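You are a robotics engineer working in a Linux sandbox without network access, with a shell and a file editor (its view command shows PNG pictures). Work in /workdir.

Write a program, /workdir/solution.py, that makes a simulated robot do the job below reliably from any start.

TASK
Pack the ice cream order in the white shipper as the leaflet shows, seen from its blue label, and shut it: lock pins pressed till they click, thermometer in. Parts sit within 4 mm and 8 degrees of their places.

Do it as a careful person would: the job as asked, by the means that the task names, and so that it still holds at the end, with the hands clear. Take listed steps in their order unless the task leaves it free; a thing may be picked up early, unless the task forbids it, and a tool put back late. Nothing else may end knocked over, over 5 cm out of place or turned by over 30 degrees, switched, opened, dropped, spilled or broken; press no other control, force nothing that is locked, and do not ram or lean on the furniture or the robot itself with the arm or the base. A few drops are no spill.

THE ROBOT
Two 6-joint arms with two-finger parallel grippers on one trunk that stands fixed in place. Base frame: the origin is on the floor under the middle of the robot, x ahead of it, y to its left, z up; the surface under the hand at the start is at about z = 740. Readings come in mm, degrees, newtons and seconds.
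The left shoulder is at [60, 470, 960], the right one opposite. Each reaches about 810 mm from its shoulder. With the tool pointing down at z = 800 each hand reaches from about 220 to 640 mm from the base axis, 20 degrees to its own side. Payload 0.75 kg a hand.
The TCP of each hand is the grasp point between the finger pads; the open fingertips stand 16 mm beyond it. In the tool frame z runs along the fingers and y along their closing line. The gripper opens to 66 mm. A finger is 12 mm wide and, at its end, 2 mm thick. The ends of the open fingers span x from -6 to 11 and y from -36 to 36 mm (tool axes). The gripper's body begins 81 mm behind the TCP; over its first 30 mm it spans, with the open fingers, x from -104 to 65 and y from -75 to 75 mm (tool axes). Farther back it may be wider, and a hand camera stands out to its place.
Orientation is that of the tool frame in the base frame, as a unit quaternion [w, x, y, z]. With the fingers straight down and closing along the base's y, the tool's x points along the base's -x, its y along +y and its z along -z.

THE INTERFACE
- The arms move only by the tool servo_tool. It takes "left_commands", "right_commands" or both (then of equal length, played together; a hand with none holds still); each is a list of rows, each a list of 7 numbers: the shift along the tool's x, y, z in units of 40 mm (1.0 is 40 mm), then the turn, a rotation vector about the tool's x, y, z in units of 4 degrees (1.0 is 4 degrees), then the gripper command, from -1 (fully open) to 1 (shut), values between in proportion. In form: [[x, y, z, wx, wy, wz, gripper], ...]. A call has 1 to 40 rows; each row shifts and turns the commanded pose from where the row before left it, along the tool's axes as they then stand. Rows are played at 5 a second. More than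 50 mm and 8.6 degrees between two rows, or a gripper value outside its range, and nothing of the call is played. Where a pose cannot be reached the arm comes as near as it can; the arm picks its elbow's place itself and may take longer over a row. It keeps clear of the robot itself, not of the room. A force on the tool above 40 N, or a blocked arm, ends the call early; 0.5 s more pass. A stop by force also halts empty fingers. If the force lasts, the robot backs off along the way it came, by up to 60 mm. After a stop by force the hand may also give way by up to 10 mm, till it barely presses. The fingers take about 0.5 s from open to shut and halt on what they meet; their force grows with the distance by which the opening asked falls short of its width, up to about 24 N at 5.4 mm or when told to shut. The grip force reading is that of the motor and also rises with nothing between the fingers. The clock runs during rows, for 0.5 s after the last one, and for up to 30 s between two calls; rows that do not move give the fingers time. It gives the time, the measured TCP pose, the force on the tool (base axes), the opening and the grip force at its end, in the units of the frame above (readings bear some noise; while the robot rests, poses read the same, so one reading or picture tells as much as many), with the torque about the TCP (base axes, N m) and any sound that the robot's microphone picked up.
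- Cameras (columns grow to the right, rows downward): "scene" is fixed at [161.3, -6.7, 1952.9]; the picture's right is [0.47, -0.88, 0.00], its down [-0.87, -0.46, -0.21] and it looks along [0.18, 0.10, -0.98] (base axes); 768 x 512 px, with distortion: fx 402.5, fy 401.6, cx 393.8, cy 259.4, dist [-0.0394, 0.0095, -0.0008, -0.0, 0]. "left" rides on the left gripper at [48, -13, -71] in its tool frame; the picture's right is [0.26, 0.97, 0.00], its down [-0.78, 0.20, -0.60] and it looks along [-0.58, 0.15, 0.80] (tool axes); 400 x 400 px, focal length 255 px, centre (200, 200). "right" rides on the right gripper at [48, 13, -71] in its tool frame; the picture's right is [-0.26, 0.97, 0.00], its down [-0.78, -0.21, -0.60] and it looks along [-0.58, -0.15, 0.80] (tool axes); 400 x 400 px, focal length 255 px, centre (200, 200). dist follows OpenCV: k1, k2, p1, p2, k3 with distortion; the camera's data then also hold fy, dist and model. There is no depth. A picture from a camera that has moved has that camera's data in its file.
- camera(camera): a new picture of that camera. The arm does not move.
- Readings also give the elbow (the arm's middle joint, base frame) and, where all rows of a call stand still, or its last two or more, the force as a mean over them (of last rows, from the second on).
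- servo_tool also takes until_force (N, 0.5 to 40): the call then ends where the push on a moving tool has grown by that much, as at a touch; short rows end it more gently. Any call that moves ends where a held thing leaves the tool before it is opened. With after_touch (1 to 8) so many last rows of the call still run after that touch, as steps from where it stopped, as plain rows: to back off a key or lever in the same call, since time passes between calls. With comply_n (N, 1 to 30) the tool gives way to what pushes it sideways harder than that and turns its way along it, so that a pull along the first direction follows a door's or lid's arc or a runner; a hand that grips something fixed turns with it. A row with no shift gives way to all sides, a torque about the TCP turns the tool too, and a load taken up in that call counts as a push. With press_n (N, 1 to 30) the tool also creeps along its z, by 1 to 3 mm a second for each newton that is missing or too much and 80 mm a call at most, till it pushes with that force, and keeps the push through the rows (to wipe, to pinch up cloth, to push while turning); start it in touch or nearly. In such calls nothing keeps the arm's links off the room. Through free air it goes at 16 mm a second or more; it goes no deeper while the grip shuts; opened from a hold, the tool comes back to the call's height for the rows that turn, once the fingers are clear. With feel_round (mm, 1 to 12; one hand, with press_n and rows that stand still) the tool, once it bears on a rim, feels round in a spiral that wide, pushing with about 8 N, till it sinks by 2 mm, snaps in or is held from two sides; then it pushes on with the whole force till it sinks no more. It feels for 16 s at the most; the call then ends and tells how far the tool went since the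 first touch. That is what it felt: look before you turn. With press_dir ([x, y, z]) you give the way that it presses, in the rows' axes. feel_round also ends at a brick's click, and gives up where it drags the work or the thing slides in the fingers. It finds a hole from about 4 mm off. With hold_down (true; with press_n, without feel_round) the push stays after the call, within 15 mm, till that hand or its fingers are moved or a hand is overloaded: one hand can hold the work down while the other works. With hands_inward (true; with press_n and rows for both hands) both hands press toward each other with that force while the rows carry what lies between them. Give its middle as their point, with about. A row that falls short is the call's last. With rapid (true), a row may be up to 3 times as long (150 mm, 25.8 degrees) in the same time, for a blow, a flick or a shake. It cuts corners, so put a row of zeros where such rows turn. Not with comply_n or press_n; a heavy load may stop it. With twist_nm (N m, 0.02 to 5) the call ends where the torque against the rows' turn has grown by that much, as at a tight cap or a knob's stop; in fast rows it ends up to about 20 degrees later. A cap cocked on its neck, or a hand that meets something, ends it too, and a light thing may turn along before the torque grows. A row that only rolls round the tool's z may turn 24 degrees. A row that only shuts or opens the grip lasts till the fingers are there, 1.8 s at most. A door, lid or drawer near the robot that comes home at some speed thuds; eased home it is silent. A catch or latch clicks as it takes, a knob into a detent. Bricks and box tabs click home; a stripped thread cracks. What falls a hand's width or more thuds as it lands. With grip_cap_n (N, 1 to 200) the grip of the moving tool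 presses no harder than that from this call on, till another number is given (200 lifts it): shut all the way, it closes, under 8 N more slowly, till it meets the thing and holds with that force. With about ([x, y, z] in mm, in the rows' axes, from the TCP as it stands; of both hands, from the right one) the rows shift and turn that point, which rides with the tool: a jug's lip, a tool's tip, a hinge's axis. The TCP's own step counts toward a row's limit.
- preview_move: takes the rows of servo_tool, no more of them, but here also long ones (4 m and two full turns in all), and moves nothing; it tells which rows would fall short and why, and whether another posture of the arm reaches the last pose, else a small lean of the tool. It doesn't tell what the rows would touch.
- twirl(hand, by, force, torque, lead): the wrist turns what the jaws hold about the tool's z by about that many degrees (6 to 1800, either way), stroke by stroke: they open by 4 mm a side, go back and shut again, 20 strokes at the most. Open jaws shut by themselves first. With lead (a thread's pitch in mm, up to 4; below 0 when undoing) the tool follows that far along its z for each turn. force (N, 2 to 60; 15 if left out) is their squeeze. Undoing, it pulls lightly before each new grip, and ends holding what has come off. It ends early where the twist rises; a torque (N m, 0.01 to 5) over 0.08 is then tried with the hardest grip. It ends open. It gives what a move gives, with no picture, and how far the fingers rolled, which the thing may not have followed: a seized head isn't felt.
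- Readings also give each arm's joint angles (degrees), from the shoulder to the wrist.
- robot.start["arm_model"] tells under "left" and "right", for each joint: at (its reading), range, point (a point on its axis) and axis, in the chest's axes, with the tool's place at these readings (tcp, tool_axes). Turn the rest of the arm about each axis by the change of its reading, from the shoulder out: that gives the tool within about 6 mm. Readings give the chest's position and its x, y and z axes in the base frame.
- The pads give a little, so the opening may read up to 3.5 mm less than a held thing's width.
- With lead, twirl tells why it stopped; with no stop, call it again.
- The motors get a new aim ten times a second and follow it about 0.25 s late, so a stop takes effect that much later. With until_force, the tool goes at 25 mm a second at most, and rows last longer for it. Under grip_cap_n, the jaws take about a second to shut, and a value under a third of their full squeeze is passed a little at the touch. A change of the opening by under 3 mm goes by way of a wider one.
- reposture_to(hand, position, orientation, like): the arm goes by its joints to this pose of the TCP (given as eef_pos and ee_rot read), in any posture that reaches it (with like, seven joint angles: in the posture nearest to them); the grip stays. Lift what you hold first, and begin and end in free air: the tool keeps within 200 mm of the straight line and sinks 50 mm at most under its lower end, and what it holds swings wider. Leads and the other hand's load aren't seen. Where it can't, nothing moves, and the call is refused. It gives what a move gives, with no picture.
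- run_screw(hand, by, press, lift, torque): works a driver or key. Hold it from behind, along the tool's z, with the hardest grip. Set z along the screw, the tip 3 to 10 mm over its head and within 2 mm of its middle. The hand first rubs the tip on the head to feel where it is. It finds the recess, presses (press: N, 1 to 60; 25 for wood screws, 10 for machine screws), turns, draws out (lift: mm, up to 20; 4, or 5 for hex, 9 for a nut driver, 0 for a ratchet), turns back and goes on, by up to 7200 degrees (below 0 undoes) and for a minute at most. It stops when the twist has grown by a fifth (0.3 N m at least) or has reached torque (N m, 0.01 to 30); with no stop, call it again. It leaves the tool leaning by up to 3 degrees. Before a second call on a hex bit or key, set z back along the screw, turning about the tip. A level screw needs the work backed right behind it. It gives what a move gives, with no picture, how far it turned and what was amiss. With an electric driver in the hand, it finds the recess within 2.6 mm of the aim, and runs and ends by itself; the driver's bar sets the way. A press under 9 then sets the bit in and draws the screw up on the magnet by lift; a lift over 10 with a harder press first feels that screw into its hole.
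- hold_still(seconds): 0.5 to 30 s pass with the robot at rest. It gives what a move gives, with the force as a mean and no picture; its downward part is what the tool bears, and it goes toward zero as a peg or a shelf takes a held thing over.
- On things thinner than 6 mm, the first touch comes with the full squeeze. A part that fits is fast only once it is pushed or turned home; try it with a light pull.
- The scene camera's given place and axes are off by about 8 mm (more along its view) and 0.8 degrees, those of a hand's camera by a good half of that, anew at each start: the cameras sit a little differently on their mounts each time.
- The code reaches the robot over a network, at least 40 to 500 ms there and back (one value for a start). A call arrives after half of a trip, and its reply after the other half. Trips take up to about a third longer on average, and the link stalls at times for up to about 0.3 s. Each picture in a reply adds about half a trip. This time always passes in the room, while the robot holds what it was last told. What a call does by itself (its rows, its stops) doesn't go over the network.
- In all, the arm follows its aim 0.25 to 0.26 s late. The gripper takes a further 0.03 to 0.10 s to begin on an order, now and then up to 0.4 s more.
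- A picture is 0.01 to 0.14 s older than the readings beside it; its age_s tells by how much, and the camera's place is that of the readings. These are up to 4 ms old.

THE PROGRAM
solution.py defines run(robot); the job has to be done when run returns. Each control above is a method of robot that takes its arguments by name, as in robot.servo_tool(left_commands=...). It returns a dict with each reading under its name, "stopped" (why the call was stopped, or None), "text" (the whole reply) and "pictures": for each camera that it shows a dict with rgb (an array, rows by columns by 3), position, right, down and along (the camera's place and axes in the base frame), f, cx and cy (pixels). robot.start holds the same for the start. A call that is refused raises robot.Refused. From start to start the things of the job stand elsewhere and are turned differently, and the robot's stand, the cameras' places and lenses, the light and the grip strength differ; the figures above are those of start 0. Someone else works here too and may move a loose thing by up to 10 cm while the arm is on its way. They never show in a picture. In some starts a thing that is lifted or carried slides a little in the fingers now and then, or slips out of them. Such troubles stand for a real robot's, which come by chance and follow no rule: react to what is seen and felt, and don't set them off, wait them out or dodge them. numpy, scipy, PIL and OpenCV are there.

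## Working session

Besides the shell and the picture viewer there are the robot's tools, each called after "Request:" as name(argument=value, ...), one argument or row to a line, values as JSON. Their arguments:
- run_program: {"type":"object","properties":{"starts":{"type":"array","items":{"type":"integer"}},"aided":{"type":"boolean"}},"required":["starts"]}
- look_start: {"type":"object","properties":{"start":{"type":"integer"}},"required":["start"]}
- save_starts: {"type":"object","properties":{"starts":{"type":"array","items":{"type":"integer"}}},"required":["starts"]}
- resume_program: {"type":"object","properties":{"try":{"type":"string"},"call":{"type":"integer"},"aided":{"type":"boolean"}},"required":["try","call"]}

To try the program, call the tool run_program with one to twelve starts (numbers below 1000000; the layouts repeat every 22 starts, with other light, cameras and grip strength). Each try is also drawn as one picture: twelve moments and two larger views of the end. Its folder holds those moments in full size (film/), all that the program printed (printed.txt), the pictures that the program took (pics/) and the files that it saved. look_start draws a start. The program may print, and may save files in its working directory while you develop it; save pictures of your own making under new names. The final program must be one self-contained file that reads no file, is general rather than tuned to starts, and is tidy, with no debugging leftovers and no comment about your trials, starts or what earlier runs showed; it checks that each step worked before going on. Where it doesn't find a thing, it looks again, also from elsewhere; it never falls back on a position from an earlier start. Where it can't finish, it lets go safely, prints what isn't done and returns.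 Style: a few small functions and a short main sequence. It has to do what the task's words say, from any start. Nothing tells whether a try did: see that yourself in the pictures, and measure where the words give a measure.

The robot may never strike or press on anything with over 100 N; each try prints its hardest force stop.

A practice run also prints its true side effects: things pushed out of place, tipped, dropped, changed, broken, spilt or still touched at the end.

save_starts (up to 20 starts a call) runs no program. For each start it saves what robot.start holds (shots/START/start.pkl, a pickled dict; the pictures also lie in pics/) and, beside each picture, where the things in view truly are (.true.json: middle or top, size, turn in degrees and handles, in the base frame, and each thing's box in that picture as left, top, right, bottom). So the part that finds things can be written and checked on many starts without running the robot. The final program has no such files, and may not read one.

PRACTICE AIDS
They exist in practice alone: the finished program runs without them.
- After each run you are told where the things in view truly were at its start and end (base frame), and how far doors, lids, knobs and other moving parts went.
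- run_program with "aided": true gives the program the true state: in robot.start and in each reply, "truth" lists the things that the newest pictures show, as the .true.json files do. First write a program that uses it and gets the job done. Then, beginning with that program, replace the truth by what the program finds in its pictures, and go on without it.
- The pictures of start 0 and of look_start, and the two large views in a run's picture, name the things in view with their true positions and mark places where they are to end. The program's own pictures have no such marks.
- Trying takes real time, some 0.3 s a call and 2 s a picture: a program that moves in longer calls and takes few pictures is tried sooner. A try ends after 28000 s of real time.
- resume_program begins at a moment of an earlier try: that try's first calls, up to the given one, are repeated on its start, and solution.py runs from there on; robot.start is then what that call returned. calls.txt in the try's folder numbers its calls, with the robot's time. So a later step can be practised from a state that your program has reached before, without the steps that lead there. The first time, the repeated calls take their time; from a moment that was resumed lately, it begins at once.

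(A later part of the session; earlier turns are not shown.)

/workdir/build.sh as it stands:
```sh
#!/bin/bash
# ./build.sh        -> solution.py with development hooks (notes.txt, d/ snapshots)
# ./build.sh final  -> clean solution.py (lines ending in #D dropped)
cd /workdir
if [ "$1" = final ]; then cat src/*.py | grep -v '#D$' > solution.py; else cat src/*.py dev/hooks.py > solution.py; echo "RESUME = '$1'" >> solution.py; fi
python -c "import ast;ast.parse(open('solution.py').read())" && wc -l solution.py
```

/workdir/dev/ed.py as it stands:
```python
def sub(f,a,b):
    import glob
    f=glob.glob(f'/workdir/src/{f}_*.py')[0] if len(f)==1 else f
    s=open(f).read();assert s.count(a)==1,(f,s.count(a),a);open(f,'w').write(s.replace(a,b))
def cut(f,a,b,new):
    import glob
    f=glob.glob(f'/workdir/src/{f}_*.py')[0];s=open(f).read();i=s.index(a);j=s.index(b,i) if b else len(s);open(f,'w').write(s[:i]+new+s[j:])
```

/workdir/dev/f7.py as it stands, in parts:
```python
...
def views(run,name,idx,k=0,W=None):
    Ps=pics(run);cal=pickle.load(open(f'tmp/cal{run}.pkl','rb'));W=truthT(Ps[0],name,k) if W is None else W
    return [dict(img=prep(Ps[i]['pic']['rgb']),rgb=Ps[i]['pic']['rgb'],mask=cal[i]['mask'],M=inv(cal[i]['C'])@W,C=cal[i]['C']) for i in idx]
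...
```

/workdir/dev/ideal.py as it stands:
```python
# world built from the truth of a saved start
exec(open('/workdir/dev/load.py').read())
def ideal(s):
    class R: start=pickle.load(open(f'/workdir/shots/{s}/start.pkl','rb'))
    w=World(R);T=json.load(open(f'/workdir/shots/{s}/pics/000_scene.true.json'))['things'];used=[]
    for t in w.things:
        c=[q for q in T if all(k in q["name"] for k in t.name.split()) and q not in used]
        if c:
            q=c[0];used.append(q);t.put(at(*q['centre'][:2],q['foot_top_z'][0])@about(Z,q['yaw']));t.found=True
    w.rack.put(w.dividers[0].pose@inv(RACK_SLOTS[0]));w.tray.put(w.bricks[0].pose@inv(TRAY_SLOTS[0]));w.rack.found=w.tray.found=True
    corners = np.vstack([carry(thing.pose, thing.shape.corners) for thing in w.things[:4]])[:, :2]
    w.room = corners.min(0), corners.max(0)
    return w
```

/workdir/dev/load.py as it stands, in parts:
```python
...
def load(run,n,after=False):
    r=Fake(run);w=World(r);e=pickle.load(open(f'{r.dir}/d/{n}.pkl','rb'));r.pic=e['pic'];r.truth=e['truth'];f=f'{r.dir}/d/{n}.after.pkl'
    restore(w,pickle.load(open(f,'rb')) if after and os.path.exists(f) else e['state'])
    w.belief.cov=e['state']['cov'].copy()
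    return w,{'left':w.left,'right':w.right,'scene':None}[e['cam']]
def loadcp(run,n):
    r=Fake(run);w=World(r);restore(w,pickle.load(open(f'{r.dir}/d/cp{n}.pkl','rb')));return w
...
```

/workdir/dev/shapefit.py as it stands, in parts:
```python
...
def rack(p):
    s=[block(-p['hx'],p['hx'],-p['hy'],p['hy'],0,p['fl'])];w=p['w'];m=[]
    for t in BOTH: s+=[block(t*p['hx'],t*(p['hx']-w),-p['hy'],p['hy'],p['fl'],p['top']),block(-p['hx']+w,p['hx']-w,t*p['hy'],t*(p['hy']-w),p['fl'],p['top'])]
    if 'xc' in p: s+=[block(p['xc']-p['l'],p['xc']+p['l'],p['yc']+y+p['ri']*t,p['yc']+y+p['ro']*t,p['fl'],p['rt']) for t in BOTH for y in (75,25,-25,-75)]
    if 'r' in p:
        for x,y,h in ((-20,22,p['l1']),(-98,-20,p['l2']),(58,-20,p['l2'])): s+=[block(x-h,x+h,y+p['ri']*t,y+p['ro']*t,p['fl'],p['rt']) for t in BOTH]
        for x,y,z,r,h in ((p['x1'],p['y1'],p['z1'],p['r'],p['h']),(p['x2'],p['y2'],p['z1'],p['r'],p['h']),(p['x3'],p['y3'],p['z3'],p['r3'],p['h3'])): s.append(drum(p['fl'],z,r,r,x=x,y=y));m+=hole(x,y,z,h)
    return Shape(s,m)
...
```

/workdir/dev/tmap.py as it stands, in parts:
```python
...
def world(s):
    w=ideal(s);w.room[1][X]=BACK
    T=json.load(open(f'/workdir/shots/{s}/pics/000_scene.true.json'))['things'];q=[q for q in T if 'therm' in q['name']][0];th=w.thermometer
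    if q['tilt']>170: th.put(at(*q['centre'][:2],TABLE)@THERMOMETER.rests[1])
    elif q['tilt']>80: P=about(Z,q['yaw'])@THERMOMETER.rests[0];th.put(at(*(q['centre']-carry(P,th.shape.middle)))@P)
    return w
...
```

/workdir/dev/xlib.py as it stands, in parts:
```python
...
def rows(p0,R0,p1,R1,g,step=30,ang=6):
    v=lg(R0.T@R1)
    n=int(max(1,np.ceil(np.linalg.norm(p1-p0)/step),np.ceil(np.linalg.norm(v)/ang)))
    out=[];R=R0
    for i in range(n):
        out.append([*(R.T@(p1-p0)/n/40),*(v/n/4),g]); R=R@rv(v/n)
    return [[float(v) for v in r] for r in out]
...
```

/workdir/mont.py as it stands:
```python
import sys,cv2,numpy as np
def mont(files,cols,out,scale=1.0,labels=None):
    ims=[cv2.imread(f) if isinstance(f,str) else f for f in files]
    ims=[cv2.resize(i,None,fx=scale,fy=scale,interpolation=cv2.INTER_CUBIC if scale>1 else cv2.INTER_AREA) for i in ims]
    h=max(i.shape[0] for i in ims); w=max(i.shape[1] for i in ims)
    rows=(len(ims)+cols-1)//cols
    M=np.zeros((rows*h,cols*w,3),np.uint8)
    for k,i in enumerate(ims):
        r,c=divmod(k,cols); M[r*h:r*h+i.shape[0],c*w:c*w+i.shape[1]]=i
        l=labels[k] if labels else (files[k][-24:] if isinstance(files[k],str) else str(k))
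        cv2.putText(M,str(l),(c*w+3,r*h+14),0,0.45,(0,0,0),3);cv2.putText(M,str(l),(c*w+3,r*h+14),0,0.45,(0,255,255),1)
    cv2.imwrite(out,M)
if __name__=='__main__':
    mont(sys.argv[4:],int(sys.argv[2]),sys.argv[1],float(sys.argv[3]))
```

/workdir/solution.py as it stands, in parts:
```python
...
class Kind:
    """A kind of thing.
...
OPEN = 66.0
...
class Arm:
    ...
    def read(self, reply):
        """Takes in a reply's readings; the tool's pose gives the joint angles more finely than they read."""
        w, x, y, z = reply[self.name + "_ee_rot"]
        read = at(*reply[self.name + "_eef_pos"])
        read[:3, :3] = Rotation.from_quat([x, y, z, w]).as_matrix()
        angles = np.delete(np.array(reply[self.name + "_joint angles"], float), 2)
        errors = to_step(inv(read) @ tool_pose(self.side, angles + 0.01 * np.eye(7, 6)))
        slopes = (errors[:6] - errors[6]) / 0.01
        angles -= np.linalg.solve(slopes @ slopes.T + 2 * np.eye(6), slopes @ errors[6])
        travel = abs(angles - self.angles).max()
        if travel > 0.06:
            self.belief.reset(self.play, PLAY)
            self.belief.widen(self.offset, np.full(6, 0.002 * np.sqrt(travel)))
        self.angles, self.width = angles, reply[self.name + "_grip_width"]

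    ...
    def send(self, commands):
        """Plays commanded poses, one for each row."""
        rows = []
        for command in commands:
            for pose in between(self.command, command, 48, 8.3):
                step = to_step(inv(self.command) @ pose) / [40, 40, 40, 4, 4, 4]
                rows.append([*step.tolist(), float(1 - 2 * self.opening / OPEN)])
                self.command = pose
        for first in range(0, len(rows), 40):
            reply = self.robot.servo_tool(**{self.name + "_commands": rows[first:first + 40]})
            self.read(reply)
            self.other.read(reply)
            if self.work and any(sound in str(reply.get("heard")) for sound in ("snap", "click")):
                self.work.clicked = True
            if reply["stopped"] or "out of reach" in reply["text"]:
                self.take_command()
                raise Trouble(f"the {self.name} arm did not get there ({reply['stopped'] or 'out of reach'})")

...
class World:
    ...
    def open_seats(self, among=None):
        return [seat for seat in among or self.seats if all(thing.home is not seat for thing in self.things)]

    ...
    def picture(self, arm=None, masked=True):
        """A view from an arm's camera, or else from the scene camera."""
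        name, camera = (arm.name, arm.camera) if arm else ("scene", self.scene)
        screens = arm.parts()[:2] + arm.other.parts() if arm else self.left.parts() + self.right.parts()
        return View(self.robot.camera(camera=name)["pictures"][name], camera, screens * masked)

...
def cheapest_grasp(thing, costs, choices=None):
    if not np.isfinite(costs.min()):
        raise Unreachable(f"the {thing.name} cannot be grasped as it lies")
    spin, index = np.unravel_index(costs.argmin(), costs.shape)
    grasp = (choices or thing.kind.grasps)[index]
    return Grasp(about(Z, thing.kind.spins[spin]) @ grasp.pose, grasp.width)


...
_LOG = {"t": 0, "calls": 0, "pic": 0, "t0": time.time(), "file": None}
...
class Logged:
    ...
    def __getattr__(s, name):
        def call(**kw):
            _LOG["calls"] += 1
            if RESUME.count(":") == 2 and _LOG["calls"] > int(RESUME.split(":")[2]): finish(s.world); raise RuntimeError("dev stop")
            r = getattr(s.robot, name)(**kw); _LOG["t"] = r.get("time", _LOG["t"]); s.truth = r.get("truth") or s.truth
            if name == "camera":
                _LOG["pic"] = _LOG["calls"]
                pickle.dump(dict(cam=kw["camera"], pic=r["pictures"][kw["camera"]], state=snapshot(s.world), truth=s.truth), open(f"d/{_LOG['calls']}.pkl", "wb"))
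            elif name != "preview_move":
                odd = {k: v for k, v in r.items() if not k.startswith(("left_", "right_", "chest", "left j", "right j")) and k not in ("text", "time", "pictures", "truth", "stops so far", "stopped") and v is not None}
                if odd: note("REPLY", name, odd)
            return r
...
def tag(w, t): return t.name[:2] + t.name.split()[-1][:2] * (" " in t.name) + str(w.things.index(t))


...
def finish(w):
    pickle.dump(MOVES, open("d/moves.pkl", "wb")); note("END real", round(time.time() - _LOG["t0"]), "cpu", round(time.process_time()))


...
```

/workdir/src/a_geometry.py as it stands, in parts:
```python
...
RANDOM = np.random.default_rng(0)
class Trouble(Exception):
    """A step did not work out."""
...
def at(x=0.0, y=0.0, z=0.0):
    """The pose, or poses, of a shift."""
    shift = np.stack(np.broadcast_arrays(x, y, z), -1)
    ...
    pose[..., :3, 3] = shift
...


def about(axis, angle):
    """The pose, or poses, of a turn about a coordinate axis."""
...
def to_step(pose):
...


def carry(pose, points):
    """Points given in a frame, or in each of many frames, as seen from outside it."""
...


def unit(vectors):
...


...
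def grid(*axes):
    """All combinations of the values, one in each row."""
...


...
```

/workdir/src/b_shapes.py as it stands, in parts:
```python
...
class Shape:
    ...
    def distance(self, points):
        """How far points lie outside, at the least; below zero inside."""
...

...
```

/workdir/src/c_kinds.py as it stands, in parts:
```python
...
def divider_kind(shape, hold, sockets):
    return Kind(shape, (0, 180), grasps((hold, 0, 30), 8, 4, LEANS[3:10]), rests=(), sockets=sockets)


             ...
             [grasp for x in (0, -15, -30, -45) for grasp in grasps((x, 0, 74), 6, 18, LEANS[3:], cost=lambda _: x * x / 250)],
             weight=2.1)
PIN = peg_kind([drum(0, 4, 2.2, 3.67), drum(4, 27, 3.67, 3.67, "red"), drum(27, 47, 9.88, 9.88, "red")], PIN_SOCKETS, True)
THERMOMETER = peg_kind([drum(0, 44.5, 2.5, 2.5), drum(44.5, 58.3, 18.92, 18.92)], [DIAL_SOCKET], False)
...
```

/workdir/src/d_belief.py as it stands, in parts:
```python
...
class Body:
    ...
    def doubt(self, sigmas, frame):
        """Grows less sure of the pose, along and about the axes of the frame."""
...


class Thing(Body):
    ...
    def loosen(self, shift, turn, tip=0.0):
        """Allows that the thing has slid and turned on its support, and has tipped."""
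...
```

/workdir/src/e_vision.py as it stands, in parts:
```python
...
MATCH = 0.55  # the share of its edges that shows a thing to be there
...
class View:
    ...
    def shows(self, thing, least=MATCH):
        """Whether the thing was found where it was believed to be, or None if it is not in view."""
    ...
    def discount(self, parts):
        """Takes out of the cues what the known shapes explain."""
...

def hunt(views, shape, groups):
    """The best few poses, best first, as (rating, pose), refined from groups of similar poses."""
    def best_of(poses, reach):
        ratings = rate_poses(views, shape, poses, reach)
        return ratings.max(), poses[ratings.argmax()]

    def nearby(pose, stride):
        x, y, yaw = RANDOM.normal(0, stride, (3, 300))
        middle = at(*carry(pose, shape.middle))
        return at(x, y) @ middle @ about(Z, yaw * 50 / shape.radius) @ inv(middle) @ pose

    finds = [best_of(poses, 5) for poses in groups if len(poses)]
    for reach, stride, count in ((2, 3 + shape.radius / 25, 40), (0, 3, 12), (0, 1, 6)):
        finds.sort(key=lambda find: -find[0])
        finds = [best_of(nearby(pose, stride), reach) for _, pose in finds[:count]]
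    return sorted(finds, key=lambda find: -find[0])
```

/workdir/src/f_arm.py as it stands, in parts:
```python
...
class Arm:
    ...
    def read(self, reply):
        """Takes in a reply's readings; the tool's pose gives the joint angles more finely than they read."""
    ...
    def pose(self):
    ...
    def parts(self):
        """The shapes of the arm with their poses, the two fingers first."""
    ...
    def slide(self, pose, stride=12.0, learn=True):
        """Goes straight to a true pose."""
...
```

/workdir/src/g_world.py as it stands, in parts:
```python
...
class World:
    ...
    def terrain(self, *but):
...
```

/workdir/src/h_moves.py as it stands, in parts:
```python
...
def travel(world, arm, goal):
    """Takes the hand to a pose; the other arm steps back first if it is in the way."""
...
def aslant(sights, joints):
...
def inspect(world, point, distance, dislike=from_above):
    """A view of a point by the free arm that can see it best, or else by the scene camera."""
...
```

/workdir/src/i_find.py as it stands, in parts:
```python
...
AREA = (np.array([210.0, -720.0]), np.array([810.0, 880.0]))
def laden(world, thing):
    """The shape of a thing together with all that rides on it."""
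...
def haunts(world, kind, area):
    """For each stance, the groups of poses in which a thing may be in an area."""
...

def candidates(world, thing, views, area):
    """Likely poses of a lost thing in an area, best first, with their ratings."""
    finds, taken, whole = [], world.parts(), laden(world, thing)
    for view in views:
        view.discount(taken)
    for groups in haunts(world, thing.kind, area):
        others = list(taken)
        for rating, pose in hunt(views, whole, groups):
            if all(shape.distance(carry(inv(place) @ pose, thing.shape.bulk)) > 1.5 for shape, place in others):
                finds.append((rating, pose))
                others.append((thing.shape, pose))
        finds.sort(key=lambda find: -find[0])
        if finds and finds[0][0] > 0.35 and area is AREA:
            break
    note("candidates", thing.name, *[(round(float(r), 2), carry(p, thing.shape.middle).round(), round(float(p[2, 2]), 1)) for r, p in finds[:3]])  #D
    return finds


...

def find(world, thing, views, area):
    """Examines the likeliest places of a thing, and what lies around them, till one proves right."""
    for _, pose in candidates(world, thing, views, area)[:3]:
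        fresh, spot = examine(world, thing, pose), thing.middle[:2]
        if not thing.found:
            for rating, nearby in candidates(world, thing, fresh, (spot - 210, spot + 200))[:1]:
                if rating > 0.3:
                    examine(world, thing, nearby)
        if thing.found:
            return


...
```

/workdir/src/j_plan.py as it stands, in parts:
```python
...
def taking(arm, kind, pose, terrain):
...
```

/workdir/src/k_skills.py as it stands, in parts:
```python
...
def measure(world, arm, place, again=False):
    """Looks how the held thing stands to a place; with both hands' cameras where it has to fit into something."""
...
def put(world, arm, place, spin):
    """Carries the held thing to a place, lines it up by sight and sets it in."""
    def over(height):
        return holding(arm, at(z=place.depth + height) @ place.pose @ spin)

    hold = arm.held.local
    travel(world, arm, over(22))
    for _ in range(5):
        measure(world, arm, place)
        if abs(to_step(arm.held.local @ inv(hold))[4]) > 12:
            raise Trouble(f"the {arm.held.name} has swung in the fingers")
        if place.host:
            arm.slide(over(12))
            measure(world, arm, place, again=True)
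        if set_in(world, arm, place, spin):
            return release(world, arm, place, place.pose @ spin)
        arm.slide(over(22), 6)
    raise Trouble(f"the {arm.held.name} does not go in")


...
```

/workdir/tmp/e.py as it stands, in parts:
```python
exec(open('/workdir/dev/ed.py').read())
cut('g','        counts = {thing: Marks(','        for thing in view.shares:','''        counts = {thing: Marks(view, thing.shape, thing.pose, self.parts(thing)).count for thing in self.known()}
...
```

```bash
cd /workdir && cat dev/load.py | head -40; cat > tmp/t11.py <<'E'
exec(open('/workdir/dev/ideal.py').read())
def note(*a): pass
w=loadcp('024_start11',64);th=w.thermometer
print(th.pose.round(2), (inv(w.rack.pose)@th.pose).round(2))
for arm in w.arms:
    c=taking(arm,th.kind,th.pose,w.terrain(th));print(c.min(), c.min(0))
E
python tmp/t11.py | head -70; ls runs | tr '\n' ' '; df -h /workdir | tail -1
```

```text
import glob,sys,pickle,time,json,os
sys.path.insert(0,'/workdir')
from mont import mont
for _f in sorted(glob.glob('/workdir/src/*.py')): exec(compile(open(_f).read(),_f,'exec'))
np.set_printoptions(precision=2,suppress=True,linewidth=170)
def draw(view,items,s=2,screens=()):
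    im=cv2.resize(np.clip(view.image[:,:,::-1],0,255).astype(np.uint8),None,fx=s,fy=s,interpolation=cv2.INTER_CUBIC)
    c,_=cv2.findContours(cv2.resize(view.clear.astype(np.uint8),None,fx=s,fy=s),cv2.RETR_LIST,cv2.CHAIN_APPROX_NONE);cv2.drawContours(im,c,-1,(0,255,255),1)
    for k,(shape,pose,*col) in enumerate(items):
        m=Marks(view,shape,pose,[(a[0],a[1]) for j,a in enumerate(items) if j!=k],2000)
        for u in view.project(carry(pose,m.points[:m.count])): cv2.circle(im,tuple(np.round(((u+.5)*s-.5)*16).astype(int)),12 if s<3 else 30,col[0] if col else (0,255,0) if shape is PIN.shape else (0,0,255),-1,cv2.LINE_AA,4)
    return im
exec(open('/workdir/dev/hooks.py').read())
class Fake:
    def __init__(s,run):
        s.dir=glob.glob(f'/workdir/runs/{run}')[0];s.start=pickle.load(open(s.dir+'/d/start.pkl','rb'));s.truth=s.start.get('truth')
    def camera(s,camera): return {'pictures':{camera:s.pic}}
def seen(w,view): print(" ".join(f"{tag(w, t)}:{s * 100:.0f}" for t, s in view.shares.items() if s is not None))
def load(run,n,after=False):
    r=Fake(run);w=World(r);e=pickle.load(open(f'{r.dir}/d/{n}.pkl','rb'));r.pic=e['pic'];r.truth=e['truth'];f=f'{r.dir}/d/{n}.after.pkl'
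    restore(w,pickle.load(open(f,'rb')) if after and os.path.exists(f) else e['state'])
    w.belief.cov=e['state']['cov'].copy()
    return w,{'left':w.left,'right':w.right,'scene':None}[e['cam']]
def loadcp(run,n):
    r=Fake(run);w=World(r);restore(w,pickle.load(open(f'{r.dir}/d/cp{n}.pkl','rb')));return w
def numbers(run): return sorted(int(os.path.basename(f)[:-4]) for f in glob.glob(f'/workdir/runs/{run}/d/[0-9]*.pkl') if 'after' not in f)
def scatter(x,y,c,title,w=400,h=260):
    im=np.full((h,w,3),255,np.uint8);x=np.array(x,float);y=np.array(y,float);(x0,x1),(y0,y1)=(x.min(),x.max()),np.percentile(y,[0.3,99.7])
    for a,b,k in zip(x,y,c): cv2.circle(im,(int(40+(a-x0)/(x1-x0)*(w-50)),int(h-20-(b-y0)/(y1-y0)*(h-40))),2,(0,0,220) if k>0 else (220,0,0) if k<0 else (0,160,0),-1)
    for t,p in ((title,(60,12)),('%.1f'%y1,(0,24)),('%.1f'%y0,(0,h-20)),('%.1f'%((y0+y1)/2),(0,h//2)),('%.1f'%x0,(35,h-4)),('%.1f'%x1,(w-45,h-4))): cv2.putText(im,t,p,0,.42,(0,0,0))
    return im
[[  0.02  -0.94  -0.34 431.11]
 [ -0.04  -0.34   0.94 364.93]
 [ -1.    -0.    -0.05 761.06]
 [  0.     0.     0.     1.  ]] [[   0.04    0.34   -0.94 -144.63]
 [   0.02   -0.94   -0.34   49.48]
 [  -1.     -0.     -0.05   21.06]
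 [   0.      0.      0.      1.  ]]
1.376592977372284 [  inf 13.72   inf   inf   inf   inf   inf   inf   inf   inf   inf   inf   inf   inf  9.03  1.86  1.38  8.41   inf   inf   inf   inf   inf   inf   inf   inf   inf   inf   inf]
inf [inf inf inf inf inf inf inf inf inf inf inf inf inf inf inf inf inf inf inf inf inf inf inf inf inf inf inf inf inf]
003_start0 004_start9 005_start10 005_start7 006_start13 007_start13 008_start15 008_start17 008_start8 009_start1 010_start1 011_start1 012_start12 012_start14 012_start16 012_start19 012_start2 012_start20 012_start21 012_start4 013_start17 013_start7 014_start7 015_start7 016_start29 016_start7 017_start0 017_start1 017_start12 017_start16 017_start4 017_start5 018_start5 019_start5 020_start5 021_start5 022_start12 022_start5 023_start12 024_start0 024_start1 024_start11 024_start12 024_start15 024_start16 024_start17 024_start19 024_start4 024_start6 025_start0 025_start18 025_start23 025_start3 025_start34 025_start37 025_start38 025_start42 025_start6 026_start38 027_start45 027_start46 027_start49 027_start60 028_start45 029_start51 029_start52 029_start53 029_start54 029_start57 029_start58 029_start65 029_start67 029_start71 /dev/vda        252G   13G   69G  16% /
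```

```bash
cd /workdir && for f in runs/0{17,24,25,27,29}_*/notes.txt; do grep -H -a "left the tool" $f | grep -a MISHAP | cut -c1-150; done | head -30; ls runs/029_start67 runs/029_start67/film | head -40; tail -30 runs/029_start67/calls.txt | cut -c1-220 | head -10
```

```text
runs/017_start0/notes.txt:[647 1269s] MISHAP the right arm stopped early: stopped in row 10 (right hand): the held thing left the tool; the commanded 
runs/017_start0/notes.txt:[817 1579s] MISHAP the left arm stopped early: stopped in row 14 (left hand): the held thing left the tool; the commanded po
runs/024_start17/notes.txt:[804 1780s] MISHAP the left arm did not get there (stopped in row 7 (left hand): the held thing left the tool; the commande
runs/025_start0/notes.txt:[1413 2844s] MISHAP the left arm did not get there (stopped in row 7 (left hand): the held thing left the tool; the commande
runs/025_start37/notes.txt:[388 752s] MISHAP the right arm did not get there (stopped in row 14 (right hand): the held thing left the tool; the comman
runs/025_start37/notes.txt:[558 1058s] MISHAP the right arm did not get there (stopped in row 40 (right hand): the held thing left the tool; the comma
runs/027_start46/notes.txt:[289 590s] MISHAP the right arm did not get there (stopped in row 7 (right hand): the held thing left the tool; the command
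runs/029_start51/notes.txt:[395 854s] MISHAP the right arm did not get there (stopped in row 10 (right hand): the held thing left the tool; the comman
runs/029_start65/notes.txt:[278 692s] MISHAP the right arm did not get there (stopped in row 18 (right hand): the held thing left the tool; the comman
runs/029_start65/notes.txt:[347 842s] MISHAP the left arm did not get there (stopped in row 7 (left hand): the held thing left the tool; the commanded
runs/029_start67/notes.txt:[352 790s] MISHAP the left arm did not get there (stopped in row 21 (left hand): the held thing left the tool; the commande
runs/029_start67:
calls.txt
d
film
film.png
notes.txt
pics
printed.txt
solution.py

runs/029_start67/film:
00_0s.png
01_276s.png
02_516s.png
03_1222s.png
04_1654s.png
05_2154s.png
06_2574s.png
07_2878s.png
08_3225s.png
09_3709s.png
10_4056s.png
11_4360s.png
1546 4248.1 s camera
1547 4252.4 s servo_tool
1548 4252.7 s camera
1549 4258.6 s servo_tool
1550 4258.9 s camera
1551 4263.7 s servo_tool
1552 4264.0 s camera
1553 4268.5 s servo_tool
1554 4268.8 s camera
1555 4273.0 s servo_tool
```

```bash
cd /workdir && for f in runs/0{25,27,29}_*/notes.txt; do echo $f $(grep -a -c . $f) $(grep -a "END" $f); grep -a MISHAP $f | cut -c1-120 | head -12; done | head -130
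```

```text
runs/025_start0/notes.txt 1237 [1467 2946s] END real 2901 cpu 279
[234 518s] MISHAP the chocolate cup has moved
[944 1869s] MISHAP the lid does not go in
[1150 2302s] MISHAP the lid does not go in
[1269 2577s] MISHAP the lid does not go in
[1413 2844s] MISHAP the left arm did not get there (stopped in row 7 (left hand): the held thing left the tool; the comm
runs/025_start18/notes.txt 925 [1101 2044s] END real 1777 cpu 173
[928 1742s] MISHAP the lid does not go in
[953 1777s] MISHAP the shipper is out of reach
runs/025_start23/notes.txt 1410 [1624 3660s] END real 3807 cpu 267
[1098 2364s] MISHAP the lid does not go in
[1220 2668s] MISHAP the lid does not go in
[1341 2982s] MISHAP the lid does not go in
[1461 3286s] MISHAP the lid does not go in
[1601 3604s] MISHAP the left arm did not get there (out of reach)
[1604 3611s] MISHAP the left arm did not get there (out of reach)
[1607 3617s] MISHAP the left arm did not get there (out of reach)
[1610 3624s] MISHAP the left arm did not get there (out of reach)
[1613 3631s] MISHAP the left arm did not get there (out of reach)
[1616 3637s] MISHAP the left arm did not get there (out of reach)
[1619 3643s] MISHAP the left arm did not get there (out of reach)
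[1622 3650s] MISHAP the left arm did not get there (out of reach)
runs/025_start3/notes.txt 808 [992 1865s] END real 1562 cpu 173
[77 216s] MISHAP the shipper has moved
runs/025_start34/notes.txt 775 [941 1696s] END real 1486 cpu 188
[212 432s] MISHAP the short divider has moved
[554 1018s] MISHAP the left arm did not get there (stopped in row 10 (left hand): the arm was blocked; the commanded pos
runs/025_start37/notes.txt 849 [1020 1866s] END real 1598 cpu 193
[388 752s] MISHAP the right arm did not get there (stopped in row 14 (right hand): the held thing left the tool; the com
[399 772s] MISHAP the pistachio cup has moved
[558 1058s] MISHAP the right arm did not get there (stopped in row 40 (right hand): the held thing left the tool; the co
[626 1175s] MISHAP the ice brick has moved
[641 1199s] MISHAP the ice brick is not in the hand
runs/025_start38/notes.txt 1143 [1372 2760s] END real 2690 cpu 428
[92 257s] MISHAP the long divider has moved
[241 520s] MISHAP the short divider has moved
[799 1514s] MISHAP something is in the right hand's way
[1147 2188s] MISHAP the lid does not go in
[1276 2480s] MISHAP the lid does not go in
[1336 2655s] MISHAP the left arm did not get there (out of reach)
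[1339 2660s] MISHAP the left arm did not get there (out of reach)
[1347 2688s] MISHAP the left arm did not get there (out of reach)
[1350 2693s] MISHAP the left arm did not get there (out of reach)
[1357 2715s] MISHAP the left arm did not get there (out of reach)
[1360 2720s] MISHAP the left arm did not get there (out of reach)
[1367 2743s] MISHAP the left arm did not get there (out of reach)
runs/025_start42/notes.txt 876 [1022 2264s] END real 1768 cpu 169
[349 780s] MISHAP the chocolate cup has moved
[959 2117s] MISHAP the lock pin has moved
runs/025_start6/notes.txt 772 [911 1693s] END real 1489 cpu 180
[768 1404s] MISHAP the lock pin has moved
runs/027_start45/notes.txt 616 [847 2481s] END real 3179 cpu 523
[334 793s] MISHAP the lock pin is not to be found
[407 1023s] MISHAP the lock pin is not to be found
[479 1264s] MISHAP the lock pin is not to be found
[551 1512s] MISHAP the lock pin is not to be found
[624 1756s] MISHAP the lock pin is not to be found
[698 1999s] MISHAP the lock pin is not to be found
[773 2245s] MISHAP the lock pin is not to be found
[845 2469s] MISHAP the lock pin is not to be found
runs/027_start46/notes.txt 828 [977 1915s] END real 2293 cpu 165
[289 590s] MISHAP the right arm did not get there (stopped in row 7 (right hand): the held thing left the tool; the comm
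[378 762s] MISHAP the chocolate cup has moved
runs/027_start49/notes.txt 828 [1057 2035s] END real 2397 cpu 170
[916 1760s] MISHAP something is in the right hand's way
[928 1777s] MISHAP something is in the right hand's way
runs/027_start60/notes.txt 870 [988 2181s] END real 2485 cpu 179
[274 642s] MISHAP the strawberry cup has moved
[893 1961s] MISHAP something is in the left hand's way
[903 1982s] MISHAP something is in the left hand's way
runs/029_start51/notes.txt 718 [850 1737s] END real 1930 cpu 150
[250 569s] MISHAP the strawberry cup has moved
[395 854s] MISHAP the right arm did not get there (stopped in row 10 (right hand): the held thing left the tool; the com
runs/029_start52/notes.txt 775 [916 1781s] END real 2024 cpu 168
runs/029_start53/notes.txt 770 [950 1721s] END real 2015 cpu 166
[729 1351s] MISHAP something is in the left hand's way
runs/029_start54/notes.txt 871 [1079 1919s] END real 2187 cpu 178
[407 742s] MISHAP something is in the left hand's way
runs/029_start57/notes.txt 781 [959 1974s] END real 2155 cpu 162
runs/029_start58/notes.txt 804 [974 1974s] END real 2196 cpu 169
runs/029_start65/notes.txt 826 [957 2146s] END real 2282 cpu 169
[278 692s] MISHAP the right arm did not get there (stopped in row 18 (right hand): the held thing left the tool; the com
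[347 842s] MISHAP the left arm did not get there (stopped in row 7 (left hand): the held thing left the tool; the comman
runs/029_start67/notes.txt 1228 [1575 4360s] END real 4574 cpu 675
[352 790s] MISHAP the left arm did not get there (stopped in row 21 (left hand): the held thing left the tool; the comma
[490 1160s] MISHAP the strawberry cup does not go in
[517 1228s] MISHAP the strawberry cup has swung in the fingers
[642 1553s] MISHAP the strawberry cup does not go in
[671 1624s] MISHAP the left arm did not get there (stopped in row 4 (left hand): the force on the tool passed its limit 
[675 1646s] MISHAP the strawberry cup is not in the hand
[760 1873s] MISHAP the shipper has moved
[1050 2573s] MISHAP the lock pin is not to be found
[1138 2876s] MISHAP the lock pin is not to be found
[1211 3118s] MISHAP the lock pin is not to be found
[1284 3369s] MISHAP the lock pin is not to be found
[1355 3610s] MISHAP the lock pin is not to be found
runs/029_start71/notes.txt 793 [996 2057s] END real 2306 cpu 174
[223 522s] MISHAP something is in the left hand's way
```

```bash
cd /workdir && cat dev/c.sh; dev/c.sh 029_start67 490 680 "lower|look" | cut -c1-230 | head -70
```

```text
#!/bin/bash
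# c.sh RUN from to [drop]  : notes between two call numbers
awk -v a=$2 -v b=$3 '{n=substr($1,2)+0} n>=a&&n<=b' /workdir/runs/$1/notes.txt | grep -Ev "${4:-CHECK|misfit|REPLY.*stopped}" | sed -E 's/  */ /g; s/\[ /[/g; s/(\.[0-9])[0-9]/\1/g; s/^\[([0-9]+) [0-9]+s\]/\1/' | cut -c1-170 | head -${5:-45}
490 MISHAP the strawberry cup does not go in
490 CHECKPOINT mishap
491 CHECKPOINT strawberry cup
491 stop seat 4.2 0
493 found in hand 0 [-1.0 -0.3 -6.9 -4.2 -17.0 -0.7]
498 over [0.6 0.5 -0.1 0.1 -0.0 0.0] in hand [-0.6 -0.4 -7.0 -4.4 -17.4 -0.7] [22. 46. 57. 2. 85. -18.]
503 wiggled [0.1 -0.0 39.0 -0.0 0.1 0.2]
506 wiggled [-1.5 -0.9 38.4 -0.2 0.2 0.0]
509 wiggled [-1.1 -0.0 38.5 -0.0 0.1 0.0]
512 wiggled [-0.8 0.9 38.2 0.0 0.0 -0.0]
517 MISHAP the strawberry cup has swung in the fingers
517 CHECKPOINT mishap
518 CHECKPOINT strawberry cup
518 stop seat 7.6 0
528 over [0.5 0.0 0.4 -0.0 -0.0 -0.0] in hand [-0.8 -0.4 -7.6 -4.4 -21.8 -0.9] [21. 50. 52. 4. 91. -4.]
534 wiggled [-0.5 -0.9 35.6 0. 0.1 0.1]
537 wiggled [-0.3 -0.1 35.5 0.0 0.0 0.1]
540 wiggled [0.8 -0.0 35.4 0.2 -0.2 0.3]
543 wiggled [0.9 0.0 35.2 0.1 -0.3 0.2]
552 over [-0.6 -0.0 0.5 0.0 0.1 -0.0] in hand [-1.4 -0.3 -8.0 -4.3 -20.6 -0.9] [21. 48. 54. 4. 89. -4.]
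557 wiggled [0.1 -0.8 37.8 0.0 0.0 -0.1 ]
560 wiggled [0.6 -0.5 35.6 0.1 -0.1 0.0]
563 wiggled [-0.0 -0.7 35.4 0.2 -0.0 0.0]
566 wiggled [0.6 0.0 35.1 0.3 -0.4 -0.1]
576 over [0.2 0.0 0.3 0.0 -0.1 0.0] in hand [-1.8 -0.2 -8.2 -3.9 -20.3 -0.9] [21. 48. 55. 3. 88. -4.]
582 wiggled [0.0 -0.7 35.3 -0.0 -0.0 0.1]
585 wiggled [0.2 0.2 34.9 0.0 -0.0 0.0]
588 wiggled [-0.1 -0.5 35.2 0.0 -0.1 0.0]
591 wiggled [0.2 -0.4 35.0 0.0 -0.3 0.0]
600 over [-0.2 0.7 -0.4 0.0 -0.0 0.0] in hand [2.9 -1.9 -5.1 -4.7 -26.7 -0.9] [21. 56. 39. 4. 101. -3.]
606 wiggled [-0.4 -2.2 32.3 0.0 0.2 0.2 ]
609 wiggled [-0.1 -2.4 32.5 0.0 -0.0 0.1]
612 wiggled [0.0 -2.4 32.4 0.0 -0.0 0.3]
615 wiggled [0.4 -2.5 32.0 0.1 -0.0 0.4]
624 over [0.3 0.0 0.3 0.1 -2.9 0.2] in hand [4.5 -2.1 -5.6 -5.1 -33.6 -1.4] [21. 62. 28. 4. 110. -3.]
630 wiggled [-1.6 0.2 32.9 0.5 -1.7 0.6]
633 wiggled [0.3 0.2 32.0 0.5 -2.3 0.5]
636 wiggled [0.5 0.7 32.1 0.4 -2.4 0.5 ]
639 wiggled [1.3 0.2 32.2 0.5 -2.5 0.5]
642 MISHAP the strawberry cup does not go in
642 CHECKPOINT mishap
643 CHECKPOINT strawberry cup
643 stop seat 7.3 0
649 found in hand 0 [8.6 -2.0 -3.6 -4.9 -54.2 -2.5 ]
659 over [-2.7 -1.4 4.7 0.6 1.2 0.6 ] in hand [10.1 -2.1 -4.3 -4.8 -55.9 -2.5] [18. 23. 115. 106. 13. 56.]
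```

```bash
cd /workdir && dev/c.sh 029_start67 352 372 "lower" | cut -c1-200 | head -30; cat runs/029_*/notes.txt | grep -a gripped | awk '{print $4}' | sort -n | awk '{printf "%s ",$1}' | tr ' ' '\n' | uniq -c | awk '{printf "%s:%s ",$2,$1}'; echo; dev/c.sh 025_start37 558 660 "lower|over|at grasp" | cut -c1-200 | grep -v look | head -40; python - <<'E'
import json
T=json.load(open('/workdir/shots/11/pics/000_scene.true.json'))['things']
print([q for q in T if 'brick' in q['name']][0])
E
```

```text
352 MISHAP the left arm did not get there (stopped in row 21 (left hand): the held thing left the tool; the commanded pose is now the measured one)
352 CHECKPOINT mishap
357 look S dira2:81 brtr3:73 sh0:84 li1:89 icbr10:92 icbr8:95 icbr9:90 icbr7:86 picu15:84 chcu13:77 stcu12:82 th19:81 picu16:67 lodi4:57 shdi5:81 lopi17:42! lopi18:90 shd
357 STOCK strawberry cup False 0
359 look L sh0:88 stcu11:54! shdi6:98 icbr7:98 lodi4:56 shdi5:85 icbr8:98 icbr9:100 chcu14:93 icbr10:100 brtr3:54! dira2:68 picu16:100
361 look L sh0:98 dira2:88 brtr3:76 lodi4:96 shdi6:80 shdi5:22! chcu14:82 picu16:89 stcu12:89 icbr7:93 icbr8:90 picu15:77 icbr9:83 icbr10:73 chcu13:80 lopi18:100
363 look L sh0:89 dira2:90 brtr3:78 lodi4:75 shdi6:100 chcu14:87 shdi5:92 icbr7:100 picu16:86 icbr8:100 icbr9:100 icbr10:98 stcu12:96 picu15:89 lopi18:100
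363 candidates strawberry cup (0.5, array([557., 145., 784.]), 1.0) (0.4, array([553., 142., 783.]), 0.1) (0.0, array([602., 281., 784.]), 1.0)
365 look L sh0:89 picu16:100 stcu11:98 shdi5:26! chcu14:95 lodi4:96 icbr7:82 icbr8:95 icbr9:98 icbr10:97 brtr3:83 picu15:83 stcu12:92 dira2:66
365 CHECKPOINT strawberry cup
365 misfit strawberry cup 125.3 0.8
365 plan strawberry cup left 3.0 start 1.1 2
367 look L sh0:84 stcu11:96 lodi4:90 picu16:95 shdi5:19! shdi6:23! chcu14:88
369 look L sh0:70 stcu11:97 picu16:96 shdi5:41! chcu14:91 lodi4:83 shdi6:5!
370 at grasp [-0.5 -0.4 0.0 0.2 -0.0 -0. ] [35. 54. 51. -7. 67. 42.]
372 gripped 54.2
2.7:6 2.9:14 3.0:5 3.1:2 17.5:8 17.6:34 17.7:24 17.8:2 17.9:2 18.1:1 18.2:4 18.3:5 18.4:10 18.5:3 35.9:1 36.0:2 36.1:2 36.3:4 36.4:2 43.7:2 43.8:1 43.9:5 52.3:3 52.4:6 52.5:10 52.6:31 52.7:5 52.8:24 52.9:12 54.2:1 
558 MISHAP the right arm did not get there (stopped in row 40 (right hand): the held thing left the tool; the commanded pose is now the measured one)
558 CHECKPOINT mishap
563 STOCK ice brick False 0
565 CHECKPOINT ice brick
565 misfit ice brick 273.1 8.0
565 plan ice brick right 15.3 start 1.3 29
572 gripped 17.7
573 stop [535.3 58.7 740. 0. 0. 30. ] 13.6 11.3
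582 CHECKPOINT ice brick
582 misfit ice brick 134.8 21.1
582 plan ice brick left 3.3 start 2.4 4
594 gripped 17.7
595 stop seat 0.9 0
619 CHECKPOINT ice brick
619 misfit ice brick 2.2 1.5
619 misfit ice brick 2.2 1.5
619 VERDICT ice brick [1.8 0.8 -0. ] tilt 0
620 CHECKPOINT ice brick
620 misfit ice brick 396.2 21.0
620 plan ice brick left 2.0 start 0.9 3
626 MISHAP the ice brick has moved
626 CHECKPOINT mishap
631 STOCK ice brick False 2
633 CHECKPOINT ice brick
633 misfit ice brick 392.6 22.3
{'name': 'slim ice brick', 'centre': [599.0, -40.0, 789.0], 'size': [150.0, 18.0, 82.0], 'yaw': 0.0, 'tilt': 0, 'foot_top_z': [748.0, 830.0], 'box': [401, 133, 447, 189]}
```

```bash
cd /workdir && python - <<'E'
exec(open('dev/ed.py').read())
# hunt with freedom
sub('e','''def hunt(views, shape, groups):
    """The best few poses, best first, as (rating, pose), refined from groups of similar poses."""''','''def hunt(views, shape, groups, freedom=(1, 1, 0, 0, 0, 1)):
    """The best few poses, best first, as (rating, pose), refined from groups of similar poses."""''')
sub('e','''        x, y, yaw = RANDOM.normal(0, stride, (3, 300))
        middle = at(*carry(pose, shape.middle))
        return at(x, y) @ middle @ about(Z, yaw * 50 / shape.radius) @ inv(middle) @ pose
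''','''        shift, turn = np.split((RANDOM.normal(0, stride, (300, 6)) * freedom).T, 2)
        (roll, pitch, yaw), middle = turn * 50 / shape.radius, at(*carry(pose, shape.middle))
        return at(*shift) @ middle @ about(X, roll) @ about(Y, pitch) @ about(Z, yaw) @ inv(middle) @ pose
''')
cut('i','def candidates(','def find(world','''def tumbles(shape, point):
    """Groups of poses, turn by turn, in which a thing that fell may lie askew about a point."""
    shifts = at(*(point + grid(range(-30, 31, 10), range(-30, 31, 10), range(-30, 61, 10))).T)
    for yaw, pitch, roll in RANDOM.uniform([0, -30, 0], [360, 30, 110], (500, 3)):
        yield shifts @ about(Z, yaw) @ about(Y, pitch) @ about(X, roll) @ at(*-shape.middle)


def candidates(world, thing, views, area):
    """Likely poses of a lost thing in an area, best first, with their ratings."""
    def keep(rated, handicap=0.0):
        others = list(taken)
        for rating, pose in rated:
            if all(shape.distance(carry(inv(place) @ pose, thing.shape.bulk)) > 1.5 for shape, place in others):
                finds.append((rating - handicap, pose))
                others.append((thing.shape, pose))
        finds.sort(key=lambda find: -find[0])

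    finds, taken, whole = [], world.parts(), laden(world, thing)
    for view in views:
        view.discount(taken)
    for groups in haunts(world, thing.kind, area):
        keep(hunt(views, whole, groups))
        if finds and finds[0][0] > 0.35 and area is AREA:
            break
    if finds and thing.kind.tips and world.room and area is not AREA:
        keep(hunt(views, whole, tumbles(whole, carry(finds[0][1], whole.middle)), np.ones(6)), 0.04)
    note("candidates", thing.name, *[(round(float(r), 2), carry(p, thing.shape.middle).round(), round(float(np.degrees(np.arccos(np.clip(p[2, 2], -1, 1)))))) for r, p in finds[:3]], [getattr(v, "number", 0) for v in views][:4])  #D
    return finds


def examine(world, thing, pose):
    """Looks closely whether a thing has about this pose, twice if it is easily mistaken; gives the views."""
    if len(thing.kind.spins) == 1 and pose[:3, X] @ thing.pose[:3, X] < 0:
        pose = pose @ about(Z, 180)
    tricky = thing.kind in (PIN, THERMOMETER) or pose[Z, Z] < 0.9 or bool(world.room and thing.kind.tips)
    thing.put(pose)
    thing.loosen(6, 5, thing.kind.tips)
    thing.doubt([0, 0, 4 * tricky, 0, 0, 0], np.eye(4))
    thing.found, sights, views = True, [], []

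    def sameness(lines, joints):
        return aslant(lines, joints) + sum(8 * np.exp(-3 * norm(lines - sight, axis=1)) for sight in sights)

    for least in (0.62, 0.62) if tricky else (MATCH,):
        if thing.found:
            views.append(inspect(world, thing.middle, 150 + thing.shape.radius, sameness))
            sights.append(unit(thing.middle - views[-1].pose[:3, 3]))
            thing.found = bool(views[-1].shows(thing, least))
    return views


''')
sub('c','''             weight=2.1)''','''             (np.eye(4), at(0, 41, 9) @ about(X, 90)), weight=2.1)''')
sub('c','''LEANS[3:10]), rests=(), sockets=sockets)''','''LEANS[3:10]),
                (np.eye(4), at(0, 20, 2) @ about(X, 90)), (), sockets)''')
sub('k','''    hold = arm.held.local
    travel(world, arm, over(22))
    for _ in range(5):
        measure(world, arm, place)
        if abs(to_step(arm.held.local @ inv(hold))[4]) > 12:
            raise Trouble(f"the {arm.held.name} has swung in the fingers")
        if place.host:
            arm.slide(over(12))
            measure(world, arm, place, again=True)
''','''    def line_up(again):
        measure(world, arm, place, again)
        if abs(to_step(arm.held.local @ inv(hold))[4]) > 12:
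            raise Trouble(f"the {arm.held.name} has swung in the fingers")

    hold = arm.held.local
    travel(world, arm, over(22))
    for _ in range(4):
        line_up(False)
        if place.host:
            arm.slide(over(12))
            line_up(True)
''')
E
grep -n "stances" src/*.py | head; cat dev/sum.sh; cat dev/v.py
```

```text
src/c_kinds.py:21:    spins are the turns that leave it the same, stances the ways it may be found on a surface, rests the ways
src/c_kinds.py:28:    stances: tuple = (np.eye(4),)
src/i_find.py:33:    for stance in kind.stances:
#!/bin/bash
for r in /workdir/runs/$1_*; do echo "== $(basename $r) verdicts $(grep -c VERDICT $r/notes.txt) $(grep END $r/notes.txt)"; grep -E "MISHAP|STOCK|found in hand" $r/notes.txt | sed -E 's/  */ /g; s/^\[([0-9]+) [0-9]+s\]/\1/; s/; the commanded.*//; s/did not get there \(stopped in row//' | cut -c1-110 | head -${2:-10}; done
# usage: v.py RUN "n n n" [cols] [scale]   overlays after the fit -> tmp/a.png (RUN:n picks another run; nb = before fit; nr = raw; n@thing,halfpx[,x,y,z] = zoom)
exec(open('/workdir/dev/load.py').read())
os.system('rm -f /workdir/tmp/a.png')
run=sys.argv[1];ns=sys.argv[2].split() if sys.argv[2]!='all' else [str(n) for n in numbers(run)];ims=[];labels=[]
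for n in ns:
    if ':' in n: run,n=n.split(':')
    n,_,z=n.partition('@');k=min(numbers(run),key=lambda m:abs(m-int(n.rstrip('br'))+.1));labels.append(str(k))
    w,arm=load(run,k,n[-1]!='b');v=w.picture(arm);s=6 if z else 2;im=draw(v,w.parts() if n[-1]!='r' else [],s)
    if z:
        i,*p=z.split(',');t=w.things[int(i)];h=int(p[0]);c=v.project(carry(t.pose,[list(map(float,p[1:])) or t.shape.middle]))[0]
        im=cv2.resize(cv2.getRectSubPix(im,(2*h*s,)*2,tuple((c+.5)*s)),(800,800))
    ims.append(im[::-1,::-1].copy() if arm else im if z else cv2.resize(im,(1200,800))[:,200:1000].copy())
mont(ims,int(sys.argv[3]) if len(sys.argv)>3 else 4,'/workdir/tmp/a.png',float(sys.argv[4])/2 if len(sys.argv)>4 else .5,labels)
```

```bash
cd /workdir && cat > dev/drops.py <<'E'


# ---- forced drops (development only)
ODDS = {"cup": .4, "brick": .3, "lid": .4, "pin": .4, "thermometer": .4, "divider": 0.0}
_D = {"doom": None, "rng": None, "last": None, "fails": 0}
_take, _getattr, _advance = take, Logged.__getattr__, advance


def take(world, arm, thing, grasp):
    _take(world, arm, thing, grasp)
    _D["rng"] = _D["rng"] or np.random.default_rng(int(abs(world.scene.base[0, 3]) * 1000))
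    if _D["rng"].random() < ODDS[thing.name.split()[-1]] * (0.3 if _D["last"] is thing else 1):
        _D["doom"], _D["last"] = [arm, int(_D["rng"].choice([5, 6, 8, 9, 12, 13, 16, 19, 22, 26]))], thing


def _dropping(s, name):
    call = _getattr(s, name)
    def wrapped(**kw):
        if name != "servo_tool": _D["doom"] = None
        if _D["doom"] and _D["doom"][0].name + "_commands" in kw:
            (arm, k), (key,) = _D["doom"], kw; rows = kw[key]; _D["doom"] = None; k = min(k, len(rows) - 2)
            g = float(1 - 2 * min(arm.width + 7, OPEN) / OPEN)
            r = dict(call(**{key: rows[:k] + [row[:6] + [g] for row in rows[k:k + 2]] + [[0] * 6 + [g]] + [[0] * 6 + [1]] * 3}))
            note("FORCED", tag(s.world, arm.held), "row", k, "tcp", r[arm.name + "_eef_pos"]); r["stopped"] = "forced drop"
            return r
        return call(**kw)
    return wrapped


Logged.__getattr__ = _dropping
_find_again = find_again


def truth_of(world, t, near):
    c = [q for q in world.robot.truth or [] if all(k in q["name"] for k in t.name.split())]
    c = [q for q in c if not any(o is not t and o.found and o.kind is t.kind and norm(o.middle - q["centre"]) < 9 for o in world.things)]
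    return min(c, key=lambda q: norm(q["centre"] - near)) if c else None


def give_up(world, t):
    note("GIVEUP", tag(world, t))
    for seat in [seat for seat in world.open_seats() if seat.kind is t.kind][:1]:
        world.seats.remove(seat); world.steps = [[s for s in step if s is not seat] for step in world.steps]; world.steps = [s for s in world.steps if s]
    if not t.found: t.put(at(0, 0, -500))
    t.kind, t.found, t.gone, t.home = Kind(t.shape), True, True, None
    for group in (world.cups, world.pins):
        if t in group: group.remove(t)


def find_again(world, thing):
    if getattr(thing, "gone", 0): thing.misses = 0; return
    near = thing.middle
    try: _find_again(world, thing)
    finally:
        q = truth_of(world, thing, near)
        note("REFOUND" if thing.found else "NOTFOUND", tag(world, thing), thing.middle.round(), round(float(np.degrees(np.arccos(min(thing.pose[Z, Z], 1))))), "true", q and (q["centre"], q["tilt"], q["yaw"]))


def advance(world):
    if _LOG["t"] > 3300: finish(world); raise RuntimeError("dev stop")
    try: return _advance(world)
    except Trouble as e:
        if "not to be found" in str(e): give_up(world, next(t for t in world.things if not t.found))
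        if "cannot be grasped" in str(e):
            c = [t for t in world.things if t.name in str(e) and not t.home and not getattr(t, "gone", 0)]
            if c: give_up(world, c[0])
        raise
E
./build.sh && cat dev/drops.py >> solution.py && cat > tmp/t1.py <<'E'
exec(open('/workdir/dev/load.py').read())
def note(*a): print(*a)
views=[]
for n in (359,361,363):
    w,arm=load('029_start67',n,True);v=w.picture(arm);views.append(v)
t=w.things[11];t.found=False;t0=time.time()
candidates(w,t,views,(np.array([350,-60]),np.array([760,350])));print(time.time()-t0)
E
python tmp/t1.py | head
```

```text
2167 solution.py
candidates strawberry cup (0.52, array([557., 144., 784.]), 0) (0.51, array([556., 129., 780.]), 36) (0.48, array([552., 141., 783.]), 83) [0, 0, 0]
12.680081129074097
```

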